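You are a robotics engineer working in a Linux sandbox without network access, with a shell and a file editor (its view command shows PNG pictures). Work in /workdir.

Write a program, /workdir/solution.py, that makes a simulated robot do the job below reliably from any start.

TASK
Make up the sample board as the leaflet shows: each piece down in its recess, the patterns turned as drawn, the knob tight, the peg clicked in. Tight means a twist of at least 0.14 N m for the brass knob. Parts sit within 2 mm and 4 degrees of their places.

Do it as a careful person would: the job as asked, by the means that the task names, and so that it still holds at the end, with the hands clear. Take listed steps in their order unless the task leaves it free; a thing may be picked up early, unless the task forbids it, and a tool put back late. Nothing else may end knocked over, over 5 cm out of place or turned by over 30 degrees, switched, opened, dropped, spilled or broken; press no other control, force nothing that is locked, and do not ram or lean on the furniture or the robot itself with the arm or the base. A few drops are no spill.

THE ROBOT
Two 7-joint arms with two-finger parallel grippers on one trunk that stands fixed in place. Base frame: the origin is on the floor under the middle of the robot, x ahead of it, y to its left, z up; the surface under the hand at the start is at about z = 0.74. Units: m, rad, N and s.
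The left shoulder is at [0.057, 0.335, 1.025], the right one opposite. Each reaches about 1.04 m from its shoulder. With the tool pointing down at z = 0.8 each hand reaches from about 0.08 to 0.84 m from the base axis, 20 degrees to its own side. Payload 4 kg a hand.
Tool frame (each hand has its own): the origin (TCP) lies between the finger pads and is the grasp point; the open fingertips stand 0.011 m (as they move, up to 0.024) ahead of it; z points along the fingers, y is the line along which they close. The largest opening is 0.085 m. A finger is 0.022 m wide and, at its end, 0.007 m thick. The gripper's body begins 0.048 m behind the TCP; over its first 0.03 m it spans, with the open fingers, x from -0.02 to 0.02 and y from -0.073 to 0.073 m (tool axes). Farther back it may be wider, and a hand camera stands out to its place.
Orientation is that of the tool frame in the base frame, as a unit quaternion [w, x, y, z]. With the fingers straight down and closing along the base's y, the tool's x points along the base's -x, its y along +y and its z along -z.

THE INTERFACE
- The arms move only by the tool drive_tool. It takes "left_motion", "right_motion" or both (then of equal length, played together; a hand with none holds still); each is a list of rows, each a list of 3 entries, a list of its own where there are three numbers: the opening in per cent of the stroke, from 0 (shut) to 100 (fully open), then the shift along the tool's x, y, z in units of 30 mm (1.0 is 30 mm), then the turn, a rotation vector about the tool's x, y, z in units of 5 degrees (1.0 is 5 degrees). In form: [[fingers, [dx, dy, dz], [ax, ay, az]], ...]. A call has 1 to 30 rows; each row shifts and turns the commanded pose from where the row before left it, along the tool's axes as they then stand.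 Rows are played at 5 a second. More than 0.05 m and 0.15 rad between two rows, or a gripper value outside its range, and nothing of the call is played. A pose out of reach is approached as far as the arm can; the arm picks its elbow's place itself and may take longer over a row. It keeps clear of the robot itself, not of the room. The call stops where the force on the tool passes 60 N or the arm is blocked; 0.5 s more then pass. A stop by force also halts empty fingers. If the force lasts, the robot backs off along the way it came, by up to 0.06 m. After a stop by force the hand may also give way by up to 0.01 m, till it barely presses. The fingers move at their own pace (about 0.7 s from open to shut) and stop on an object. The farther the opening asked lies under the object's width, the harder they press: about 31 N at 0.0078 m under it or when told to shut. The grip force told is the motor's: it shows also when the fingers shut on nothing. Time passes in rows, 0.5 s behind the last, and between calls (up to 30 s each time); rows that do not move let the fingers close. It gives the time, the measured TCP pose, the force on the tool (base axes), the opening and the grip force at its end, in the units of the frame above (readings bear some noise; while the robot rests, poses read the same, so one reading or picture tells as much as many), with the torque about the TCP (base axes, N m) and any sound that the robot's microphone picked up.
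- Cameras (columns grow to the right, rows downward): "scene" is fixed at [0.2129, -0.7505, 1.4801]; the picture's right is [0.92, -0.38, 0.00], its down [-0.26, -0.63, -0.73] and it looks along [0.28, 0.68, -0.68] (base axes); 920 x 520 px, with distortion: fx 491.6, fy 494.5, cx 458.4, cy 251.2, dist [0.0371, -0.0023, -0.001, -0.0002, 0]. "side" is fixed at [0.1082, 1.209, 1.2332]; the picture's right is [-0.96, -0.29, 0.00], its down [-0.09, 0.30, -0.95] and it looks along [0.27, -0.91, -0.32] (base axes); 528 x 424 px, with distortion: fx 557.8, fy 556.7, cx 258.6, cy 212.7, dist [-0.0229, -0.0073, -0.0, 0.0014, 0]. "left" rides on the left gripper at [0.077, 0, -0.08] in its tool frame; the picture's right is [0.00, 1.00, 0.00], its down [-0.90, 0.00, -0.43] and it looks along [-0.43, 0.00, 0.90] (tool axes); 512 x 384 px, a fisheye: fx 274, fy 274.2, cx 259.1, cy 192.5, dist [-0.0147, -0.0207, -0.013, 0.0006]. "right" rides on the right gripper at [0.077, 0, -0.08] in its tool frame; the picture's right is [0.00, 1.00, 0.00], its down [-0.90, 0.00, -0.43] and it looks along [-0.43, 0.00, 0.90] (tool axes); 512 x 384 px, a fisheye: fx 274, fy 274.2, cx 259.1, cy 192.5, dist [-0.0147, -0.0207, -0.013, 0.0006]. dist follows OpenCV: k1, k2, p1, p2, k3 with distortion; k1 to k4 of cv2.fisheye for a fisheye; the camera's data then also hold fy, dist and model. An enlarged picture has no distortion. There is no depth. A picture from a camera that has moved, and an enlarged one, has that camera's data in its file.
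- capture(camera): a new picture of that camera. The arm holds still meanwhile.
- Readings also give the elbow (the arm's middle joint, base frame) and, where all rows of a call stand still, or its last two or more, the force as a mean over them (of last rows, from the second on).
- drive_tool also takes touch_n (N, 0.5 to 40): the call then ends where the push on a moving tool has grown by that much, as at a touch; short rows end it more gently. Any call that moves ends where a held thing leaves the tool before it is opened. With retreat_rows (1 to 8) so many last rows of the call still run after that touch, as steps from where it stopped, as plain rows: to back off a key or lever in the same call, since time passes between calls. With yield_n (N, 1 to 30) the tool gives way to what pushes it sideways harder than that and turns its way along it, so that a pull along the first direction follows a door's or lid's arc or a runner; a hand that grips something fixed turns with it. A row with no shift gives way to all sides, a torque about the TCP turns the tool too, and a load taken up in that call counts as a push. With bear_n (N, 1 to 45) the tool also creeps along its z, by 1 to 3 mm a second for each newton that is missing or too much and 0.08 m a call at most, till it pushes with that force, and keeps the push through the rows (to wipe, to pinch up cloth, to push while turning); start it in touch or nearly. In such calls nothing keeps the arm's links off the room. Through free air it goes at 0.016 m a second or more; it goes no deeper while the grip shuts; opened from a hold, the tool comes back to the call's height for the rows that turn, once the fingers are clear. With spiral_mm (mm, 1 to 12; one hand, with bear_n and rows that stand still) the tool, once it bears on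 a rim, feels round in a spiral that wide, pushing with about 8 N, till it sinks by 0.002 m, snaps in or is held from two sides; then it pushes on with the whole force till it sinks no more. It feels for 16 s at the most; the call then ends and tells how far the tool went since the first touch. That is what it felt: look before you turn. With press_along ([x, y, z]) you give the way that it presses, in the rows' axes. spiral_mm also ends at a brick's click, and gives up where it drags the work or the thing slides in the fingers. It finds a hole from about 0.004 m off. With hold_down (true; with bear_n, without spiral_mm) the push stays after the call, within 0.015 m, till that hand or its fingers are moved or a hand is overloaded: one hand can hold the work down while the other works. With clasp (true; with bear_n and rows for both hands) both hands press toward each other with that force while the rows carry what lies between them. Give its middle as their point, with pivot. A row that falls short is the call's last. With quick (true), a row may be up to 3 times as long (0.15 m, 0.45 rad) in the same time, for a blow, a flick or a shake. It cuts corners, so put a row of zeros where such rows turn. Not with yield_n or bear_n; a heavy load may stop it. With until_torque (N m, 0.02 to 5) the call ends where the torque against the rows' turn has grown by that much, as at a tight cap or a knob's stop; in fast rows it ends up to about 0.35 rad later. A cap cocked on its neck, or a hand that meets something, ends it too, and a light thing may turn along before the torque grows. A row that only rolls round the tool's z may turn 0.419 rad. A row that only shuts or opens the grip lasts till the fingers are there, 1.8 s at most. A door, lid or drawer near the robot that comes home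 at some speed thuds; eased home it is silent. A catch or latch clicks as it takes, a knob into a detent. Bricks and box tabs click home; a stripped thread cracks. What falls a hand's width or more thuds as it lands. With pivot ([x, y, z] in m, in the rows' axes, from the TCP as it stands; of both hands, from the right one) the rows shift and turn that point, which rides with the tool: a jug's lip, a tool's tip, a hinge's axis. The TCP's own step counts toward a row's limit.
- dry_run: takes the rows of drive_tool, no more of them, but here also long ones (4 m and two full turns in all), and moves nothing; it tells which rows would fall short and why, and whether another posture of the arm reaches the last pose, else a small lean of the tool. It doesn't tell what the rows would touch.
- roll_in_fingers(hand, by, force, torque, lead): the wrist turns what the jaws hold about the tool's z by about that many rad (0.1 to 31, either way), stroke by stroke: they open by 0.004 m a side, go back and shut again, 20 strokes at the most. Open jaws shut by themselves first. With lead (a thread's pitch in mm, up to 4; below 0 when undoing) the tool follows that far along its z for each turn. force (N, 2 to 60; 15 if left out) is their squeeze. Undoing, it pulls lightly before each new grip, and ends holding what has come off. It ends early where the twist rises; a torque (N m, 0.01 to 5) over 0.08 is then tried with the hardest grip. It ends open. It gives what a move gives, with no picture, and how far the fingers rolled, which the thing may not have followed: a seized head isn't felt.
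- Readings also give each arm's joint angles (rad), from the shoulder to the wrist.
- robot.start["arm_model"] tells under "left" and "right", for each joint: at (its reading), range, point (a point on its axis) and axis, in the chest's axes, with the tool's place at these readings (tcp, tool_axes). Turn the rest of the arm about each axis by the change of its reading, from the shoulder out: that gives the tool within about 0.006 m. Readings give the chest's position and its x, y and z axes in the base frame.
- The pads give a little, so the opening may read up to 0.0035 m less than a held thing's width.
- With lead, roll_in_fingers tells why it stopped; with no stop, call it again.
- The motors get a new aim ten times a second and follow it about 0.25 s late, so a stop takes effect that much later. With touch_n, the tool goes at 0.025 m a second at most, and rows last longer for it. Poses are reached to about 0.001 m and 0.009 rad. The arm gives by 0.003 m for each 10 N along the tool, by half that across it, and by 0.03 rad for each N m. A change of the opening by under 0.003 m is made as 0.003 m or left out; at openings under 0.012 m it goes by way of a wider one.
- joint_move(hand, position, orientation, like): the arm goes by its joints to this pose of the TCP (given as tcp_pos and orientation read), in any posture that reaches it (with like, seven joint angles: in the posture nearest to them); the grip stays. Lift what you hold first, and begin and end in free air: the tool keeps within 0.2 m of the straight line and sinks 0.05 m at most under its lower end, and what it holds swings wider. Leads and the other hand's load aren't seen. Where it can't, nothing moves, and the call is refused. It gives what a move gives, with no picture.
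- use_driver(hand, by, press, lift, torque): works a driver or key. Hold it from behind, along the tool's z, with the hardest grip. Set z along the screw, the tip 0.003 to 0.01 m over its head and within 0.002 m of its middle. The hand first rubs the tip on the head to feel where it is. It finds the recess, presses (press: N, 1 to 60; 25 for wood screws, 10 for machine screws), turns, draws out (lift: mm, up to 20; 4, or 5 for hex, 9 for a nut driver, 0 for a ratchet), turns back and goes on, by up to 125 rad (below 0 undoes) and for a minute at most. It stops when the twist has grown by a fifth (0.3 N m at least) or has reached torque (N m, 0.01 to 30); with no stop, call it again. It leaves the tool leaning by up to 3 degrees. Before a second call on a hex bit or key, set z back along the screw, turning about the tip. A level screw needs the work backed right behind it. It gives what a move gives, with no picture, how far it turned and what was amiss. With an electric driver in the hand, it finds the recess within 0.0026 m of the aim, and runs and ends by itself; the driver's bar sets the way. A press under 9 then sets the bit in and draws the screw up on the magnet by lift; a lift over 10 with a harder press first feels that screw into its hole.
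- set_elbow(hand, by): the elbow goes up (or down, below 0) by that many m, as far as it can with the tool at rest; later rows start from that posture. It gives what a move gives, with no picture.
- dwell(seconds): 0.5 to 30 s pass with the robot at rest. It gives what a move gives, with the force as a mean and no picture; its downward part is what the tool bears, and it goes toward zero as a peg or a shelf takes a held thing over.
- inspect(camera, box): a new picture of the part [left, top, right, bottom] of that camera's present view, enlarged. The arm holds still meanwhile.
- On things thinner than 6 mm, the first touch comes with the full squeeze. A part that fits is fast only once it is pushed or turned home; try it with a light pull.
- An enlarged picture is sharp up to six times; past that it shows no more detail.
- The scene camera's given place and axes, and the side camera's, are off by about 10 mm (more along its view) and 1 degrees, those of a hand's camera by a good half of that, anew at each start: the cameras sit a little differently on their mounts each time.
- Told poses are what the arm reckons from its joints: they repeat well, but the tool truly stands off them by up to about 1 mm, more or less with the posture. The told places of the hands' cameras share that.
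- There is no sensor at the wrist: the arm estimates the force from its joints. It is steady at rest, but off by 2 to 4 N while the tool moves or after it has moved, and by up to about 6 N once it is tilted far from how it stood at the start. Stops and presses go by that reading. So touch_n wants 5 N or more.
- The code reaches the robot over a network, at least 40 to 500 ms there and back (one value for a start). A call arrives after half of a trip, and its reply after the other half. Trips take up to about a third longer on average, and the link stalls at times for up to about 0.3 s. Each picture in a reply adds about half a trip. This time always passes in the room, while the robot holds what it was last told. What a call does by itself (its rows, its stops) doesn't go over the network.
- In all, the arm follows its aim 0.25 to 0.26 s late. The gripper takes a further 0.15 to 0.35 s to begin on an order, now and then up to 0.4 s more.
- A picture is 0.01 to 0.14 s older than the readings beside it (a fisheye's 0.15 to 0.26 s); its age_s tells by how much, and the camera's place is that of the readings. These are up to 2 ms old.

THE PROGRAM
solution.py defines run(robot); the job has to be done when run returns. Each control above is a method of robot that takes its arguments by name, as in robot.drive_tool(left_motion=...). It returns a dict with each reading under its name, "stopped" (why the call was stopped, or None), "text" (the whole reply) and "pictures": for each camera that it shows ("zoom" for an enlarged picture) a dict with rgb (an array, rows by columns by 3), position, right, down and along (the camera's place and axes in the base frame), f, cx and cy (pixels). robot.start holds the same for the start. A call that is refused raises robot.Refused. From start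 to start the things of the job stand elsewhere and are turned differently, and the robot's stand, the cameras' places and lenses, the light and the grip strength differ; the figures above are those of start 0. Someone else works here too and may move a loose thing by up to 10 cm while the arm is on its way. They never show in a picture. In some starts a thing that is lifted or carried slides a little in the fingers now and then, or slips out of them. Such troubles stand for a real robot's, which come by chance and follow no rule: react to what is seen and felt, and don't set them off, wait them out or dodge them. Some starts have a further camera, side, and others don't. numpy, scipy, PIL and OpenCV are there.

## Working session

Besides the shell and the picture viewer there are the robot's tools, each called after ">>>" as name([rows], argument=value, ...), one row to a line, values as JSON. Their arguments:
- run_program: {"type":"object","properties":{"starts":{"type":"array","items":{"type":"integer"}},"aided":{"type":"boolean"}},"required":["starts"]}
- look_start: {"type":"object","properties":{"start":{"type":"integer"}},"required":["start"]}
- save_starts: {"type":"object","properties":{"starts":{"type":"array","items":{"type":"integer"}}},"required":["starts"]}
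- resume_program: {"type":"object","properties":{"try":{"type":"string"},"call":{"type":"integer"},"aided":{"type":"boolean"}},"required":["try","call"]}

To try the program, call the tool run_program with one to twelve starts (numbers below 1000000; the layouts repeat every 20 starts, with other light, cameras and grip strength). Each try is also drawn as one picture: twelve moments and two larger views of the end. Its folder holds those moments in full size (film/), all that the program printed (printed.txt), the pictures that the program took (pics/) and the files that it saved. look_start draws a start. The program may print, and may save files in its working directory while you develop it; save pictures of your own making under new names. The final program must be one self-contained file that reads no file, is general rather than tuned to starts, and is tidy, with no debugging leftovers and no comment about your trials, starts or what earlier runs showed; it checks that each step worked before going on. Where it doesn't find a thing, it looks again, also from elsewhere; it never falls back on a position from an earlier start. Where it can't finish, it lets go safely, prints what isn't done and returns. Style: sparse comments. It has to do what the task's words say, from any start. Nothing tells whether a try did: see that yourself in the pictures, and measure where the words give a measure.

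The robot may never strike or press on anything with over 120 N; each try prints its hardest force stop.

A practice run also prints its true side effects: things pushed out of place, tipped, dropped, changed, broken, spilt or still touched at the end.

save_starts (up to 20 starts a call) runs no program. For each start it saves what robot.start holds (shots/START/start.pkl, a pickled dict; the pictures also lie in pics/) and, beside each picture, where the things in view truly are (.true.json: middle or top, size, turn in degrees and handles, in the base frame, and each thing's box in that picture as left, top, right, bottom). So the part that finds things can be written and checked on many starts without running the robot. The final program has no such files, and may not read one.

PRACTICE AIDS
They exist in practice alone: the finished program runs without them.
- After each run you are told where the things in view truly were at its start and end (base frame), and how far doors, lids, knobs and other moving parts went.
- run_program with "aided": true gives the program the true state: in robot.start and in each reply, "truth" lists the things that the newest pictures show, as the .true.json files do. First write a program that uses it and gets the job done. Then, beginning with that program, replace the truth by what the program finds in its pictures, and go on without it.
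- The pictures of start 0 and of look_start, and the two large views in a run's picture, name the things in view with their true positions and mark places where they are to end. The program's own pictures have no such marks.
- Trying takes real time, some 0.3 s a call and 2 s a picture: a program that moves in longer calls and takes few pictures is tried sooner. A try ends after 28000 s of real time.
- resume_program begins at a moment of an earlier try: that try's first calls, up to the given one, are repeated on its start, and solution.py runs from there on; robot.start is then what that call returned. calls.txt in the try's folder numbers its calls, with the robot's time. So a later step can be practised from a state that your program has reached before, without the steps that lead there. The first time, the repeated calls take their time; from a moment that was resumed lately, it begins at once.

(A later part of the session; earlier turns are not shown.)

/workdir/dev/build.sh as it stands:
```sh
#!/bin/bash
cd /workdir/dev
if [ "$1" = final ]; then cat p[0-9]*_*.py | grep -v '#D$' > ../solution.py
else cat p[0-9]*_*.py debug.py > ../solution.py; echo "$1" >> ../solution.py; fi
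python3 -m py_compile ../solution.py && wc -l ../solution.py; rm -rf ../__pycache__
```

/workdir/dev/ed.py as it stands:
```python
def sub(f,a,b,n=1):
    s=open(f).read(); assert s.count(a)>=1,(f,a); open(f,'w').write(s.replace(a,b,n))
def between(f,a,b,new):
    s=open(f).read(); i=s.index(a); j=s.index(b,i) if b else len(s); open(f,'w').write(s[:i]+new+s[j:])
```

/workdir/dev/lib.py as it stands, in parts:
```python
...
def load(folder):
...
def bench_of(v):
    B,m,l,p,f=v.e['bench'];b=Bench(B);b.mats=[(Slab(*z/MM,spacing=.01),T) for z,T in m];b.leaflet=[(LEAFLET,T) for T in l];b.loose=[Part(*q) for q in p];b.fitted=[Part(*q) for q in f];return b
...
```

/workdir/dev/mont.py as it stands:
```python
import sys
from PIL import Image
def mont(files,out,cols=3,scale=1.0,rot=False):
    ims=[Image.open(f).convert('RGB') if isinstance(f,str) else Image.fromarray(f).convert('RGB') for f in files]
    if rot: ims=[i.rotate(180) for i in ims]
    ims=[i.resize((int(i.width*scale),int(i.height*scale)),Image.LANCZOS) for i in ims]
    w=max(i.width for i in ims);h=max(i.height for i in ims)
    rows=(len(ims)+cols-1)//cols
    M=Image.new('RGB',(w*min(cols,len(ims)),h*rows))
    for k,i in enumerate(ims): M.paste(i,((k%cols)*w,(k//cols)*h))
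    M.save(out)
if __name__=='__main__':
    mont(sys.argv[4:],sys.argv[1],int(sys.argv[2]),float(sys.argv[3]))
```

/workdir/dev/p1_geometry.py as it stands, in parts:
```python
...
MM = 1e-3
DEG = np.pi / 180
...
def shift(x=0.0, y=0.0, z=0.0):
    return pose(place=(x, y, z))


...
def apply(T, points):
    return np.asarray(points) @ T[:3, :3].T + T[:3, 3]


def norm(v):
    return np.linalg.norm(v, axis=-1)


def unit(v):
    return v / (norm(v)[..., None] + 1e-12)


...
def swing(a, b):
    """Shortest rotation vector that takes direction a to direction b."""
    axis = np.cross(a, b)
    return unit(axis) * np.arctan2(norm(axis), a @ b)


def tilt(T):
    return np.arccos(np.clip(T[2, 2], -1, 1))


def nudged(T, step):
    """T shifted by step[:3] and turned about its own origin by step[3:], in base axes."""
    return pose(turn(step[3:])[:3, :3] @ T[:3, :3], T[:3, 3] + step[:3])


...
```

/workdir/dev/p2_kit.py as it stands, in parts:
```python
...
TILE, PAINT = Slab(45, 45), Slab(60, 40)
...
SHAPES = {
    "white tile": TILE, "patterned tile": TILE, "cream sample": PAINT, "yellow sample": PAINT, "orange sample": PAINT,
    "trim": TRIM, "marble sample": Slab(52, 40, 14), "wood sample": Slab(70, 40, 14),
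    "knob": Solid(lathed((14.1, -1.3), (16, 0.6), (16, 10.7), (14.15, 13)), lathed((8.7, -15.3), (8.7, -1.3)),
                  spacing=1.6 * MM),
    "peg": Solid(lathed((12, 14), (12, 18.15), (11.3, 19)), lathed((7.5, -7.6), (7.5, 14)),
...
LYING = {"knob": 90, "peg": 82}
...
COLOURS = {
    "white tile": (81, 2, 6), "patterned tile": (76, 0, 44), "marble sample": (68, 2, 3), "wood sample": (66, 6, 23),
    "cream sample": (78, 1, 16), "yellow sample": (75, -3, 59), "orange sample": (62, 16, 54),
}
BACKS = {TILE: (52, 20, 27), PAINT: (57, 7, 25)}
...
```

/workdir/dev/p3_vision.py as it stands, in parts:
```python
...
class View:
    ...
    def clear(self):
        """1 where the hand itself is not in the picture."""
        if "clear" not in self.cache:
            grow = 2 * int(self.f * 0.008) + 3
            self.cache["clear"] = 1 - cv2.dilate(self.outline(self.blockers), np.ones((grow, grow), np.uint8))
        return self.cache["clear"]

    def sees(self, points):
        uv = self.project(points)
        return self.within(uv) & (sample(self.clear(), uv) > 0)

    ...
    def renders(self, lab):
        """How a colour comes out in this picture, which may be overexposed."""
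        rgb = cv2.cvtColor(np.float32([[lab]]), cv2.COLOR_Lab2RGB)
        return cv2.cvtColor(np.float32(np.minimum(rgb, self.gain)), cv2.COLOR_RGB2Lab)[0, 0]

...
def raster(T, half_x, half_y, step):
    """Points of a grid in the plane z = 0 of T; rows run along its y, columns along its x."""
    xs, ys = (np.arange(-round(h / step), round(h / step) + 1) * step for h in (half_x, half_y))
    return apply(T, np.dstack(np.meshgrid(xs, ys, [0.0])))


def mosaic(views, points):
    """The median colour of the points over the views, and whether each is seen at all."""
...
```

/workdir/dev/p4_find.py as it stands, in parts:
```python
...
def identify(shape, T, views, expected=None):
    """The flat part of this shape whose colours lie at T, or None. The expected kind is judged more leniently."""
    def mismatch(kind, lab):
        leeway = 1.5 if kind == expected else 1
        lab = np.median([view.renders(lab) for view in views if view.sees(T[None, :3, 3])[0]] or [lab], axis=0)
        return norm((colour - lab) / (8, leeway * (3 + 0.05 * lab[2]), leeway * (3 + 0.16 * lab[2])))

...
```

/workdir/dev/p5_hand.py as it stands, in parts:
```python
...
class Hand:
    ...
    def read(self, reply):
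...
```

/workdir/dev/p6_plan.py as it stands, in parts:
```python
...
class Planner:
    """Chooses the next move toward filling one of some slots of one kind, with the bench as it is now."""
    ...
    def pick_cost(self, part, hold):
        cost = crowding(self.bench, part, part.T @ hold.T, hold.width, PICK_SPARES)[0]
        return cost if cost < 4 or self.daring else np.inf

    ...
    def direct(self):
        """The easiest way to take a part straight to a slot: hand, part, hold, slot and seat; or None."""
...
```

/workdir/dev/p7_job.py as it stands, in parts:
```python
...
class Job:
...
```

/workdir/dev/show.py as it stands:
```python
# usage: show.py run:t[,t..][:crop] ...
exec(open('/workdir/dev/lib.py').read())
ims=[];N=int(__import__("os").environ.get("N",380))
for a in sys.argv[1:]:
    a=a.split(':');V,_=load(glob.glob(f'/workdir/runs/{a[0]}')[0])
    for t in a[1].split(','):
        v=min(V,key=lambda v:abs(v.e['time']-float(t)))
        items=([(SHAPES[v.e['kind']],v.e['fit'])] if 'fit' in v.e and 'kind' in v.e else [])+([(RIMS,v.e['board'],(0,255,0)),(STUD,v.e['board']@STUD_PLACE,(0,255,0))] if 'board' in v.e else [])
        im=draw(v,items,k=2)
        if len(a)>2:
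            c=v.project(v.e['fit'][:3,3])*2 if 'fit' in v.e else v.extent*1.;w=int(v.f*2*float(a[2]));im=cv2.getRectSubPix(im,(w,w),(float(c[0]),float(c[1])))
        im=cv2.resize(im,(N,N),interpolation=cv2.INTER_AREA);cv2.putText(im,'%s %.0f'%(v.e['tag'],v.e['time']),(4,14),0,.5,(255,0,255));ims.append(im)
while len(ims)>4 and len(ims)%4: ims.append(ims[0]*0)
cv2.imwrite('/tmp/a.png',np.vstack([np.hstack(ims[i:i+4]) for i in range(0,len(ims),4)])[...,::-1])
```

View /tmp/a.png

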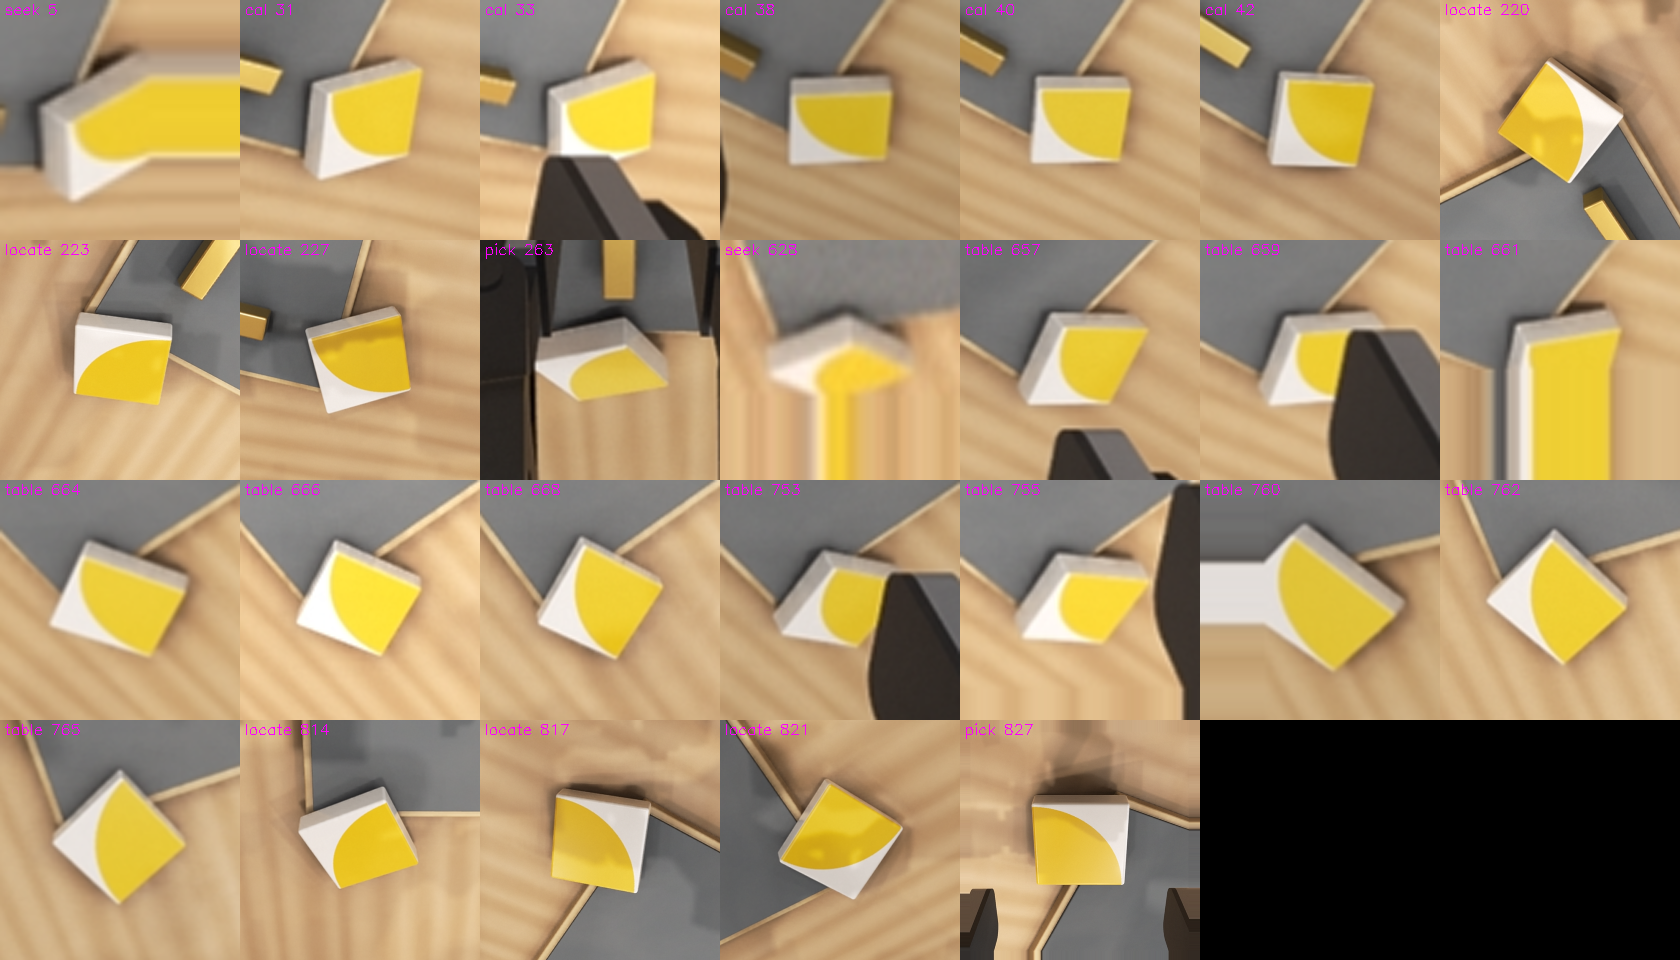

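```bash
cd /workdir/dev && export OMP_NUM_THREADS=1 OPENBLAS_NUM_THREADS=1 && cat > t71.py <<'EOF'
exec(open('lib.py').read())
V,_=load('/workdir/runs/027_start143')
at=lambda t:min(V,key=lambda v:abs(v.e['time']-t))
T=at(827).e['fit']
for ts in ((31,38,40,42),(220,223,227),(657,664,666,668),(814,817,821),(827,)):
    vs=[at(t) for t in ts]
    points = raster(shift(z=.006), *(TILE.size[:2] / 2 - 3 * MM), 1.5 * MM)
    lab, seen = mosaic(vs, apply(T, points))
    print(ts,np.median(lab[seen],axis=0),np.percentile(lab[seen],85,axis=0),vs[0].renders(COLOURS['patterned tile']),vs[0].gain,[identify(TILE,T,vs,e) is not None for e in (None,'patterned tile')])
EOF
python3 t71.py
```

```text
(31, 38, 40, 42) [82.79 -2.16 74.91] [91.69  0.25 75.69] [75.94  0.   44.12] [1.06 1.04 1.02] [False, True]
(220, 223, 227) [84.69  1.61 75.59] [95.52  2.63 76.32] [75.94  0.   44.12] [1.06 1.04 1.02] [False, True]
(657, 664, 666, 668) [87.44 -2.86 77.06] [97.29 -1.04 78.  ] [75.94  0.   44.12] [1.06 1.04 1.02] [False, True]
(814, 817, 821) [84.04  1.37 73.91] [88.3   2.45 76.51] [75.94  0.   44.12] [1.06 1.04 1.02] [True, True]
(827,) [83.77  1.62 67.77] [88.    2.24 72.73] [75.94  0.   44.12] [1.06 1.04 1.02] [True, True]
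```

```bash
cd /workdir/dev && export OMP_NUM_THREADS=1 OPENBLAS_NUM_THREADS=1 && nproc && cat > t72.py <<'EOF'
exec(open('lib.py').read())
from multiprocessing import Pool
def one(f):
    try: V,_=load(f)
    except Exception as e: return []
    out=[];S=[v for v in V if v.e['tag']=='cal' and v.tool[2,3]>0.97]
    if not S: return []
    seen_at=[]
    first=[v for v in V if v.e['tag']=='pick']
    if not first: return []
    loose=first[0].e['bench'][3]
    for v in V:
        if v.e['tag']!='pick' or 'fit' not in v.e: continue
        k,T=v.e['kind'],v.e['fit']
        if k in LYING or tilt(T)>.5: continue
        if not any(kk==k and norm(TT[:3,3]-T[:3,3])<.002 for kk,TT in loose): continue
        sh=SHAPES[k];points = raster(shift(z=sh.size[2]/2), *(sh.size[:2] / 2 - 3 * MM), 1.5 * MM)
        for name,vs in (('survey',S),('pick',[v])):
            lab,seen=mosaic(vs,apply(T,points))
            if seen.mean()>.5: out.append((f.split('/')[-1],name,k,np.median(lab[seen],axis=0),np.percentile(lab[seen],85,axis=0),np.median([w.gain for w in vs if w.sees(T[None,:3,3])[0]] or [v.gain],axis=0)))
        v.cache.clear()
    return out
fs={}
for f in sorted(glob.glob('/workdir/runs/0[12]*_start*')):
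    if int(f.split('/')[-1][:3])>=14: fs[f.split('start')[1]]=f
print(len(fs))
with Pool(4) as p: R=sum(p.map(one,list(fs.values())),[])
pickle.dump(R,open('/tmp/colours.pkl','wb'))
EOF
time python3 t72.py; cat > t73.py <<'EOF'
exec(open('lib.py').read())
R=pickle.load(open('/tmp/colours.pkl','rb'))
np.set_printoptions(precision=1)
def rend(lab,g):
    rgb = cv2.cvtColor(np.float32([[lab]]), cv2.COLOR_Lab2RGB)
    return cv2.cvtColor(np.float32(np.minimum(rgb, g)), cv2.COLOR_RGB2Lab)[0, 0]
for k in list(COLOURS)+['trim']:
    for n in ('survey','pick'):
        r=[x for x in R if x[2]==k and x[1]==n];C=np.array([x[3] for x in r])
        s=''
        if k in COLOURS:
            lw=1.5 if n=='pick' else 1
            single=n=='pick' and k in('marble sample','wood sample')
            m=np.array([norm((x[4 if single else 3]-(l:=rend(COLOURS[k],x[5])))/(8,lw*(3+.05*l[2]),lw*(3+.16*l[2]))) for x in r]);s='%s %s'%(np.sort(m)[-4:],r[m.argmax()][0])
        print(k[:7].ljust(7),n[:4],len(r),*np.percentile(C,(0,5,50,95,100),axis=0).T.round().astype(int),s)
EOF
python3 t73.py
```

```text
1
46
white t surv 295 [65 73 82 90 97] [-2  0  3  6  8] [-4 -1  6 10 13] [2.1 2.2 2.3 2.3] 018_start7
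white t pick 295 [60 67 77 86 95] [-1  1  3  4  6] [-3  1  6 10 12] [1.9 1.9 2.  2.2] 027_start146
pattern surv 138 [64 71 77 83 91] [-8 -7 -2  2  4] [19 28 50 66 70] [2.8 2.8 3.1 3.2] 027_start143
pattern pick 138 [57 63 72 83 88] [-10  -3   1   3   5] [10 25 52 68 73] [2.2 2.4 2.5 2.6] 016_start41
marble  surv 44 [59 61 66 74 77] [1 2 3 4 4] [1 1 3 5 6] [1.1 1.2 1.2 1.4] 027_start140
marble  pick 44 [41 45 60 69 78] [2 2 2 3 4] [0 1 3 4 6] [1.6 1.8 2.2 2.2] 025_start139
wood sa surv 39 [60 64 69 75 75] [0 3 6 7 9] [14 17 23 28 30] [1.3 1.4 1.5 1.7] 020_start130
wood sa pick 39 [52 55 61 68 72] [-1  5  6  8  9] [18 20 23 25 27] [1.2 1.2 1.3 1.4] 016_start33
cream s surv 36 [65 72 80 86 96] [-4 -2  2  4  4] [ 2  5 12 19 24] [1.8 1.8 2.  2.7] 027_start143
cream s pick 36 [63 64 74 83 84] [-3 -2  0  3  4] [ 8 11 18 22 23] [1.7 1.8 1.8 1.9] 016_start41
yellow  surv 36 [69 69 76 82 89] [-11  -8  -4  -1   1] [26 42 54 69 72] [1.4 1.5 2.1 2.7] 021_start123
yellow  pick 36 [62 64 71 78 83] [-8 -6 -3  1  3] [45 53 63 72 73] [1.2 1.3 1.4 1.6] 027_start144
orange  surv 36 [54 59 65 68 78] [ 2  5 13 21 21] [40 47 55 60 65] [1.9 2.3 2.4 2.4] 021_start123
orange  pick 36 [46 48 56 62 72] [14 15 19 23 25] [44 46 52 57 63] [1.7 1.7 1.8 2.1] 020_start126
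trim    surv 40 [44 47 61 75 76] [ 1  2  6  9 10] [35 36 41 46 48] 
trim    pick 40 [46 48 64 83 85] [-4 -1  5  9 10] [ 3 15 36 45 47] 
real	0m30.926s
user	0m55.442s
sys	0m3.146s
```

```bash
cd /workdir/dev && export OMP_NUM_THREADS=1 OPENBLAS_NUM_THREADS=1 && python3 - <<'EOF'
from ed import *
sub('p4_find.py','leeway = 1.5 if kind == expected else 1','leeway = 1.5 if kind == expected else 1.25 if kind == "patterned tile" else 1')
sub('p2_kit.py','"patterned tile": (76, 0, 44)','"patterned tile": (77, -1, 48)')
EOF
python3 t73.py | grep pattern; python3 t71.py | sed 's/.*\] \[/[/'; cat >> t73.py <<'EOF'
print()
for k in COLOURS:
    if SHAPES[k] not in BACKS: continue
    for n in ('survey','pick'):
        r=[x for x in R if x[2]==k and x[1]==n];e=n=='pick' or SHAPES[k] is PAINT
        mm=lambda x,lab,lw:norm((x[3]-(l:=rend(lab,x[5])))/(8,lw*(3+.05*l[2]),lw*(3+.16*l[2])))
        print(k,n,np.sort([mm(x,BACKS[SHAPES[k]],1)-mm(x,COLOURS[k],1.5 if e else 1.25 if k[0]=='p' else 1)+.7*e for x in r])[:4])
EOF
python3 t73.py | tail -10
cat > t74.py <<'EOF'
exec(open('lib.py').read())
class R: pass
V,_=load('/workdir/runs/027_start147')
r=R(); r.start=pickle.load(open(f'/workdir/shots/7/start.pkl','rb'))
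job=Job(r)
v=min(V,key=lambda v:abs(v.e['time']-973))
for dz in (0,-.5,-1,-1.5,-2):
  for da in (0,1,2):
    b=bench_of(v);P=Planner(b,job.hands,[job.steps[1][1]],True)
    part=[p for p in b.loose if p.kind=='yellow sample'][0]
    part.T=nudged(part.T,np.r_[0,0,dz*MM,unit(swing(Z,part.T[:3,2]))*da*DEG])
    d=P.direct();print(dz,da,d and (d[2].cost,round(P.pick_cost(part,d[2]),1)),end=' | ')
  print()
EOF
python3 t74.py
```

```text
pattern surv 138 [64 71 77 83 91] [-8 -7 -2  2  4] [19 28 50 66 70] [2.5 2.6 2.7 2.9] 021_start123
pattern pick 138 [57 63 72 83 88] [-10  -3   1   3   5] [10 25 52 68 73] [2.2 2.5 2.6 2.7] 016_start41
[True, True]
[True, True]
[True, True]
[True, True]
[True, True]
white tile survey [3.7 3.8 4.1 4.1]
white tile pick [3.7 3.8 4.1 4.3]
patterned tile survey [3.  3.4 3.6 3.8]
patterned tile pick [3.2 3.6 3.9 3.9]
cream sample survey [2.8 3.1 3.2 3.3]
cream sample pick [0.8 0.9 1.  1.2]
yellow sample survey [2.7 3.1 3.9 3.9]
yellow sample pick [3.9 4.2 4.2 4.7]
orange sample survey [1.7 2.4 3.  3.1]
orange sample pick [2.6 2.7 2.8 3. ]
0 0 (0.0, 0.0) | 0 1 (5, 0.0) | 0 2 (5, 0.0) | 
-0.5 0 (5, 0.0) | -0.5 1 (5, 0.0) | -0.5 2 (5, 0.0) | 
-1 0 (5, 0.0) | -1 1 (5, 0.0) | -1 2 (5, 0.0) | 
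-1.5 0 (5, 0.0) | -1.5 1 (5, 0.0) | -1.5 2 None | 
-2 0 (5, 0.0) | -2 1 None | -2 2 None | 
```

```bash
cd /workdir/dev && ./build.sh "
ONLY=['trim','cream sample','yellow sample','patterned tile','marble sample','wood sample']
for _hs in HOLDS.values():
    for _h in _hs:
        if _h.cost==5 and _h.lean==0: _h.cost=-1"
```

```text
1876 ../solution.py
```

>>> run_program(starts=[143,147], aided=true)

```text
start 143: the program ran to its end; ended at 402 s after 202 calls; force stops 0; side effects: none; picture: runs/028_start143/film.png
truly, at the start (base frame, m): sample board middle [0.58, -0.06, 0.755], turned -83.0 degrees; white tile middle [0.44, 0.359, 0.755], turned -37.0 degrees; white tile middle [0.485, -0.523, 0.752], turned 107.0 degrees; white tile middle [0.419, 0.198, 0.753], turned 99.0 degrees; white tile middle [0.42, -0.425, 0.753], turned -134.0 degrees; white tile middle [0.607, 0.234, 0.755], turned 73.0 degrees; white tile middle [0.609, -0.392, 0.755], turned 14.0 degrees; white tile middle [0.552, 0.372, 0.755], turned -38.0 degrees; white tile middle [0.568, -0.511, 0.754], turned -161.0 degrees; brass trim middle [0.693, 0.253, 0.755], turned -90.0 degrees; patterned tile middle [0.701, 0.398, 0.753], turned -64.0 degrees; patterned tile middle [0.515, -0.309, 0.755], turned 79.0 degrees; patterned tile middle [0.543, 0.168, 0.755], turned -90.0 degrees; patterned tile middle [0.543, -0.373, 0.755], turned -90.0 degrees; cream paint sample middle [0.616, -0.317, 0.755], turned -172.0 degrees; yellow paint sample middle [0.648, 0.147, 0.755], turned -90.0 degrees
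truly, at the end (base frame, m): sample board middle [0.608, -0.051, 0.755], turned -83.0 degrees; white tile middle [0.44, 0.359, 0.755], turned -37.0 degrees; white tile middle [0.485, -0.523, 0.752], turned 107.0 degrees; white tile middle [0.418, 0.198, 0.752], turned 99.0 degrees; white tile middle [0.42, -0.425, 0.753], turned -134.0 degrees; white tile middle [0.607, 0.234, 0.755], turned 73.0 degrees; white tile middle [0.609, -0.392, 0.755], turned 14.0 degrees; white tile middle [0.552, 0.372, 0.755], turned -38.0 degrees; white tile middle [0.568, -0.511, 0.754], turned -161.0 degrees; brass trim middle [0.601, -0.021, 0.76], turned -83.0 degrees; patterned tile middle [0.636, 0.059, 0.76], turned 7.0 degrees; patterned tile middle [0.648, -0.041, 0.76], turned 97.0 degrees; patterned tile middle [0.642, 0.009, 0.76], turned -83.0 degrees; patterned tile middle [0.654, -0.09, 0.76], turned -173.0 degrees; cream paint sample middle [0.697, 0.058, 0.76], turned -83.0 degrees; yellow paint sample middle [0.707, -0.009, 0.76], turned -83.0 degrees
Setback: the board has been moved
The sample board is made up.
sim 402 cpu 40

start 147: the program ran to its end; ended at 771 s after 343 calls; force stops 0; side effects: none; picture: runs/028_start147/film.png
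truly, at the start (base frame, m): sample board middle [0.538, -0.06, 0.755], turned -90.0 degrees; white tile middle [0.406, 0.344, 0.755], turned 99.0 degrees; white tile middle [0.384, -0.39, 0.755], turned -5.0 degrees; white tile middle [0.413, 0.126, 0.755], turned -78.0 degrees; white tile middle [0.429, -0.481, 0.755], turned -66.0 degrees; white tile middle [0.493, 0.253, 0.755], turned -90.0 degrees; white tile middle [0.51, -0.303, 0.755], turned 1.0 degrees; white tile middle [0.491, 0.364, 0.755], turned 73.0 degrees; white tile middle [0.55, -0.523, 0.751], turned 85.0 degrees; brass trim middle [0.643, 0.253, 0.755], turned -90.0 degrees; patterned tile middle [0.392, 0.231, 0.755], turned -107.0 degrees; patterned tile middle [0.418, -0.32, 0.755], turned -14.0 degrees; patterned tile middle [0.511, 0.123, 0.755], turned -83.0 degrees; patterned tile middle [0.521, -0.394, 0.755], turned -109.0 degrees; cream paint sample middle [0.68, -0.403, 0.754], turned -99.0 degrees; yellow paint sample middle [0.576, 0.199, 0.755], turned 0.0 degrees
truly, at the end (base frame, m): sample board middle [0.538, -0.06, 0.755], turned -90.0 degrees; white tile middle [0.406, 0.344, 0.755], turned 99.0 degrees; white tile middle [0.384, -0.39, 0.755], turned -5.0 degrees; white tile middle [0.413, 0.126, 0.755], turned -78.0 degrees; white tile middle [0.429, -0.481, 0.755], turned -66.0 degrees; white tile middle [0.493, 0.253, 0.755], turned -90.0 degrees; white tile middle [0.51, -0.303, 0.755], turned 1.0 degrees; white tile middle [0.491, 0.364, 0.755], turned 73.0 degrees; white tile middle [0.55, -0.523, 0.751], turned 86.0 degrees; brass trim middle [0.535, -0.03, 0.76], turned -90.0 degrees; patterned tile middle [0.58, -0.056, 0.76], turned 90.0 degrees;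 patterned tile middle [0.58, 0.045, 0.76], turned 0.0 degrees; patterned tile middle [0.58, -0.006, 0.76], turned -90.0 degrees; patterned tile middle [0.58, -0.106, 0.76], turned 180.0 degrees; cream paint sample middle [0.641, 0.037, 0.76], turned 90.0 degrees; yellow paint sample middle [0.642, -0.03, 0.76], turned 90.0 degrees
Setback: the cream sample slipped out of the fingers
Setback: the cream sample is no longer where it was
Setback: the cream sample is no longer where it was
Setback: the yellow sample slipped out of the fingers
Setback: the patterned tile slipped out of the fingers
Setback: the fingers did not get hold of the marble sample
Setback: the wood sample slipped out of the fingers
The sample board is made up.
sim 771 cpu 68
```

```bash
cd /workdir/runs/028_start147; awk '{ if ($1+0>=150 && $1+0<=330) print }' notes.txt | cut -c1-200 | head -70; grep -n -B4 -A8 "did not get hold" notes.txt | cut -c1-160
```

```text
  154  grip False 12.00 [-0.4  0.4 -1.8] [-0.1 -0.1  0.6] 0.00
  157  held 0.90 [ 0.5  0.  -0.1] [ 0.  -0.6  0.3]
  157  board 0.94 [ 0.1 -0.6  0. ] [ 1.6 -0.6  4.5]
  162  touch [ 0.3  0.1 -0.3] [-0.2  0.  -0.2] [ 0.2  1.2 -0.2]
  166  seated 0.91 [ 0.1 -0.5 -1.6] 1.16 1.66 True
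  173  seated 0.91 [ 0.7 -0.6 -0.2] 0.47 3.22 True
  180  probe True -0.40
  187  probe True -0.20
  193 seek 0.79 [-0.  -0.   0.2]
  199 PICK right cream sample [ 680.8 -403.5  753.5] lean 10 1.00
  203  refind 0.89 [-0.7  0.5  0.7] 23.29 21.10
  210  grip False 60.30 [ 2.1 -2.3  1. ] [ 0.2 -0.1  0.1] 0.00
  212 TROUBLE the cream sample slipped out of the fingers
  224   found cream sample [ 559.3 -499.5  772.1] 2.54
  224 missing []
  224 PICK right cream sample [ 559.3 -499.5  772.1] lean 0 -1
  231  refind 0.41 [ 5.5 -3.9  3.5] 2.54 5.18
  231 TROUBLE the cream sample is no longer where it was
  242   leads cream sample [(array([ 668. , -406.1,  768. ]), 90, 0.95), (array([ 661.6, -336.7,  775.5]), 128, 0.81), (array([ 666.3, -412. ,  768.8]), 90, 0.61), (array([ 619.6, -681.4,  762.7]), 67
  260   locate cream sample 0.81 [ 667.5 -406.3  769.2] 89.70 [-0.5 -0.2  1.2]
  260 missing []
  260 PICK right cream sample [ 667.5 -406.3  769.2] lean -90 2.50
  266  refind 0.92 [-0.9  0.3 -0. ] 89.70 89.14
  272  grip False 60.10 [ 1.2 -1.8  0.9] [-0.2 -0.4  0.2] 0.00
  272 SET DOWN cream sample [ 484.4 -450.3  769. ] 90.00
  276  held 0.81 [ 0.8 -0.1 -0.6] [ 0.  -0.7 -0.2]
  281  touch [ 0.5 -0.3  1.1]
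  284 PICK right cream sample [ 484.4 -450.3  769. ] lean 45 2.50
  291  refind 0.89 [1.1 0.2 0.6] 90.00 89.90
  297  grip False 60.10 [ 0.7 -0.9  0.2] [-0.2  0.3 -0.2] 0.00
  297 SET DOWN cream sample [607.1 290.5 755.1] 0.00
  304   short right [ 1.1 -0.2 -4.1] [-0.   0.1  0.3] None [ 0.5  1.3 -0.5  0.8 -0.4  0.7  1.3] [ 67.9  80.5 150.5  91.9]
  306  held 0.95 [ 0.6  0.  -0.9] [ 0.  -0.  -0.1]
  311  touch [-0.1  0.6  1.6]
  320   short right [-2.8  0.9  3.7] [-0.  -0.1  0.4] None [-0.5  0.2  0.1  1.8 -0.   1.2  1.3] [ 46.7 117.6 124.2  -0.2]
  321 PICK left cream sample [607.1 290.5 755.1] lean 0 -1
  326  refind 0.91 [-0.4  0.4  0.3] 0.00 0.51
  326 TROUBLE the cream sample is no longer where it was
146-  653 seek 0.86 [-0.3 -0.3 -0. ]
147-  659 PICK right marble sample [ 576.9 -281.9  756.2] lean 0 -1
148-  663  refind 0.85 [0.3 0.5 0.1] 0.18 0.10
149-  669  grip False 31.20 [ 0.4 -1.3  0.8] [-0.7 -0.2 -0.2] 0.00
150:  673 TROUBLE the fingers did not get hold of the marble sample
151-  683   found marble sample [ 567.7 -362.6  755.9] 0.05
152-  683 missing []
153-  683 PICK right marble sample [ 567.7 -362.6  755.9] lean 0 -1
154-  690  refind 0.83 [ 0.4 -0.2  0.3] 0.05 0.07
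155-  696  grip False 51.90 [ 2.4 -0.4  0. ] [ 0.1  0.5 -0. ] 0.00
156-  700  held 0.80 [ 0.3 -0.  -0.2] [ 0.1  0.1 -0.3]
157-  700  board 0.95 [0.4 0.2 0.5] [ 2.  -0.3 -1.1]
158-  705  touch [-0.2 -0.4  0.3] [-0.1 -0.3 -0.1] [ 1.3 -0.4  1. ]
```

```bash
cd /workdir/dev && export OMP_NUM_THREADS=1 OPENBLAS_NUM_THREADS=1 && awk '{ if ($1+0>=326 && $1+0<=400) print }' ../runs/028_start147/notes.txt | cut -c1-200 | head -30; N=450 python3 show.py '028_start147:231,326,346,352'
```

```text
  326  refind 0.91 [-0.4  0.4  0.3] 0.00 0.51
  326 TROUBLE the cream sample is no longer where it was
  338   leads cream sample [(array([607.3, 291.3, 755.3]), 179, 1.09), (array([724.2, 108.2, 768.7]), 53, 0.49), (array([769.1, 209.8, 770.5]), 65, 0.42), (array([717.5, 158.7, 767.9]), 127, 0.41), (a
  354   locate cream sample 0.83 [607.1 291.3 754.7] 179.82 [-0.3  0.1 -0.6]
  354 missing []
  354 PICK left cream sample [607.1 291.3 754.7] lean -135 2.50
  360  refind 0.94 [ 0.2 -0.7 -0. ] 179.82 179.80
  367  grip False 60.10 [0.2 0.8 0.9] [-0.2 -0.6  0.2] 0.00
  367 SET DOWN cream sample [607.1 290.5 769. ] 90.00
  372  held 0.95 [ 0.  -0.   0.4] [-0.   2.9  0.1]
  377  touch [-0.1 -0.4  0.6]
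  381 PICK left cream sample [607.1 290.5 769. ] lean 45 2.50
  388  refind 0.82 [ 0.1 -1.2  0.2] 90.00 91.77
  394  grip False 60.10 [ 1.   0.8 -2.4] [ 0.  -0.1 -0.1] 0.00
  394 SET DOWN cream sample [607.1 290.5 755.1] 0.00
  400  held 0.97 [ 1.6 -0.  -2.4] [0.  0.3 0. ]
```

View /tmp/a.png

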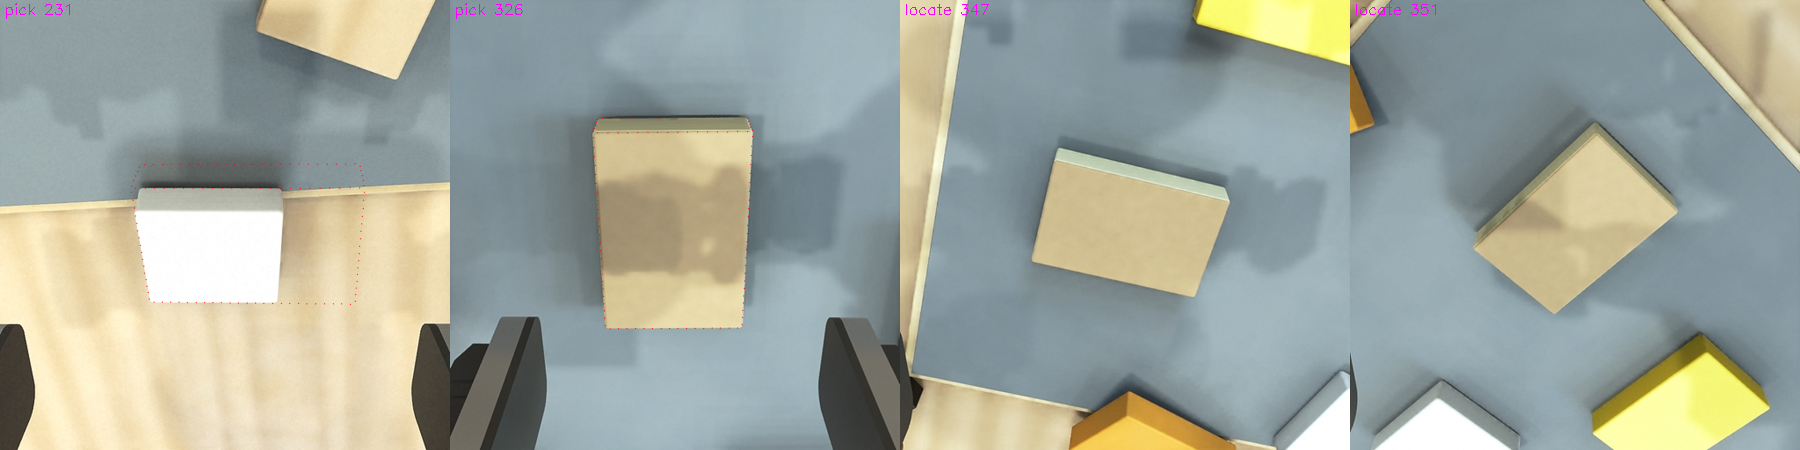

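```bash
cd /workdir/dev && ./build.sh final && cd .. && grep -n -E "ONLY|STANCE|JOBS|note\(|tag\(|keep\(|truth|open\(|pickle|#D" solution.py; awk 'length>120' solution.py | wc -l; python3 -m pyflakes solution.py 2>&1 | head; grep -n "print(" solution.py; md5sum solution.py
```

```text
1788 ../solution.py
0
python3.13: No module named pyflakes
1735:            print(f"Setback: {trouble}")
1754:                print(f"Setback: the {slot.kind} has left its place")
1783:        print("The sample board is made up." if done else f"Not done: {', '.join(left)}.")
8911c2a255c53a854e4ebae9c1674813  solution.py
```

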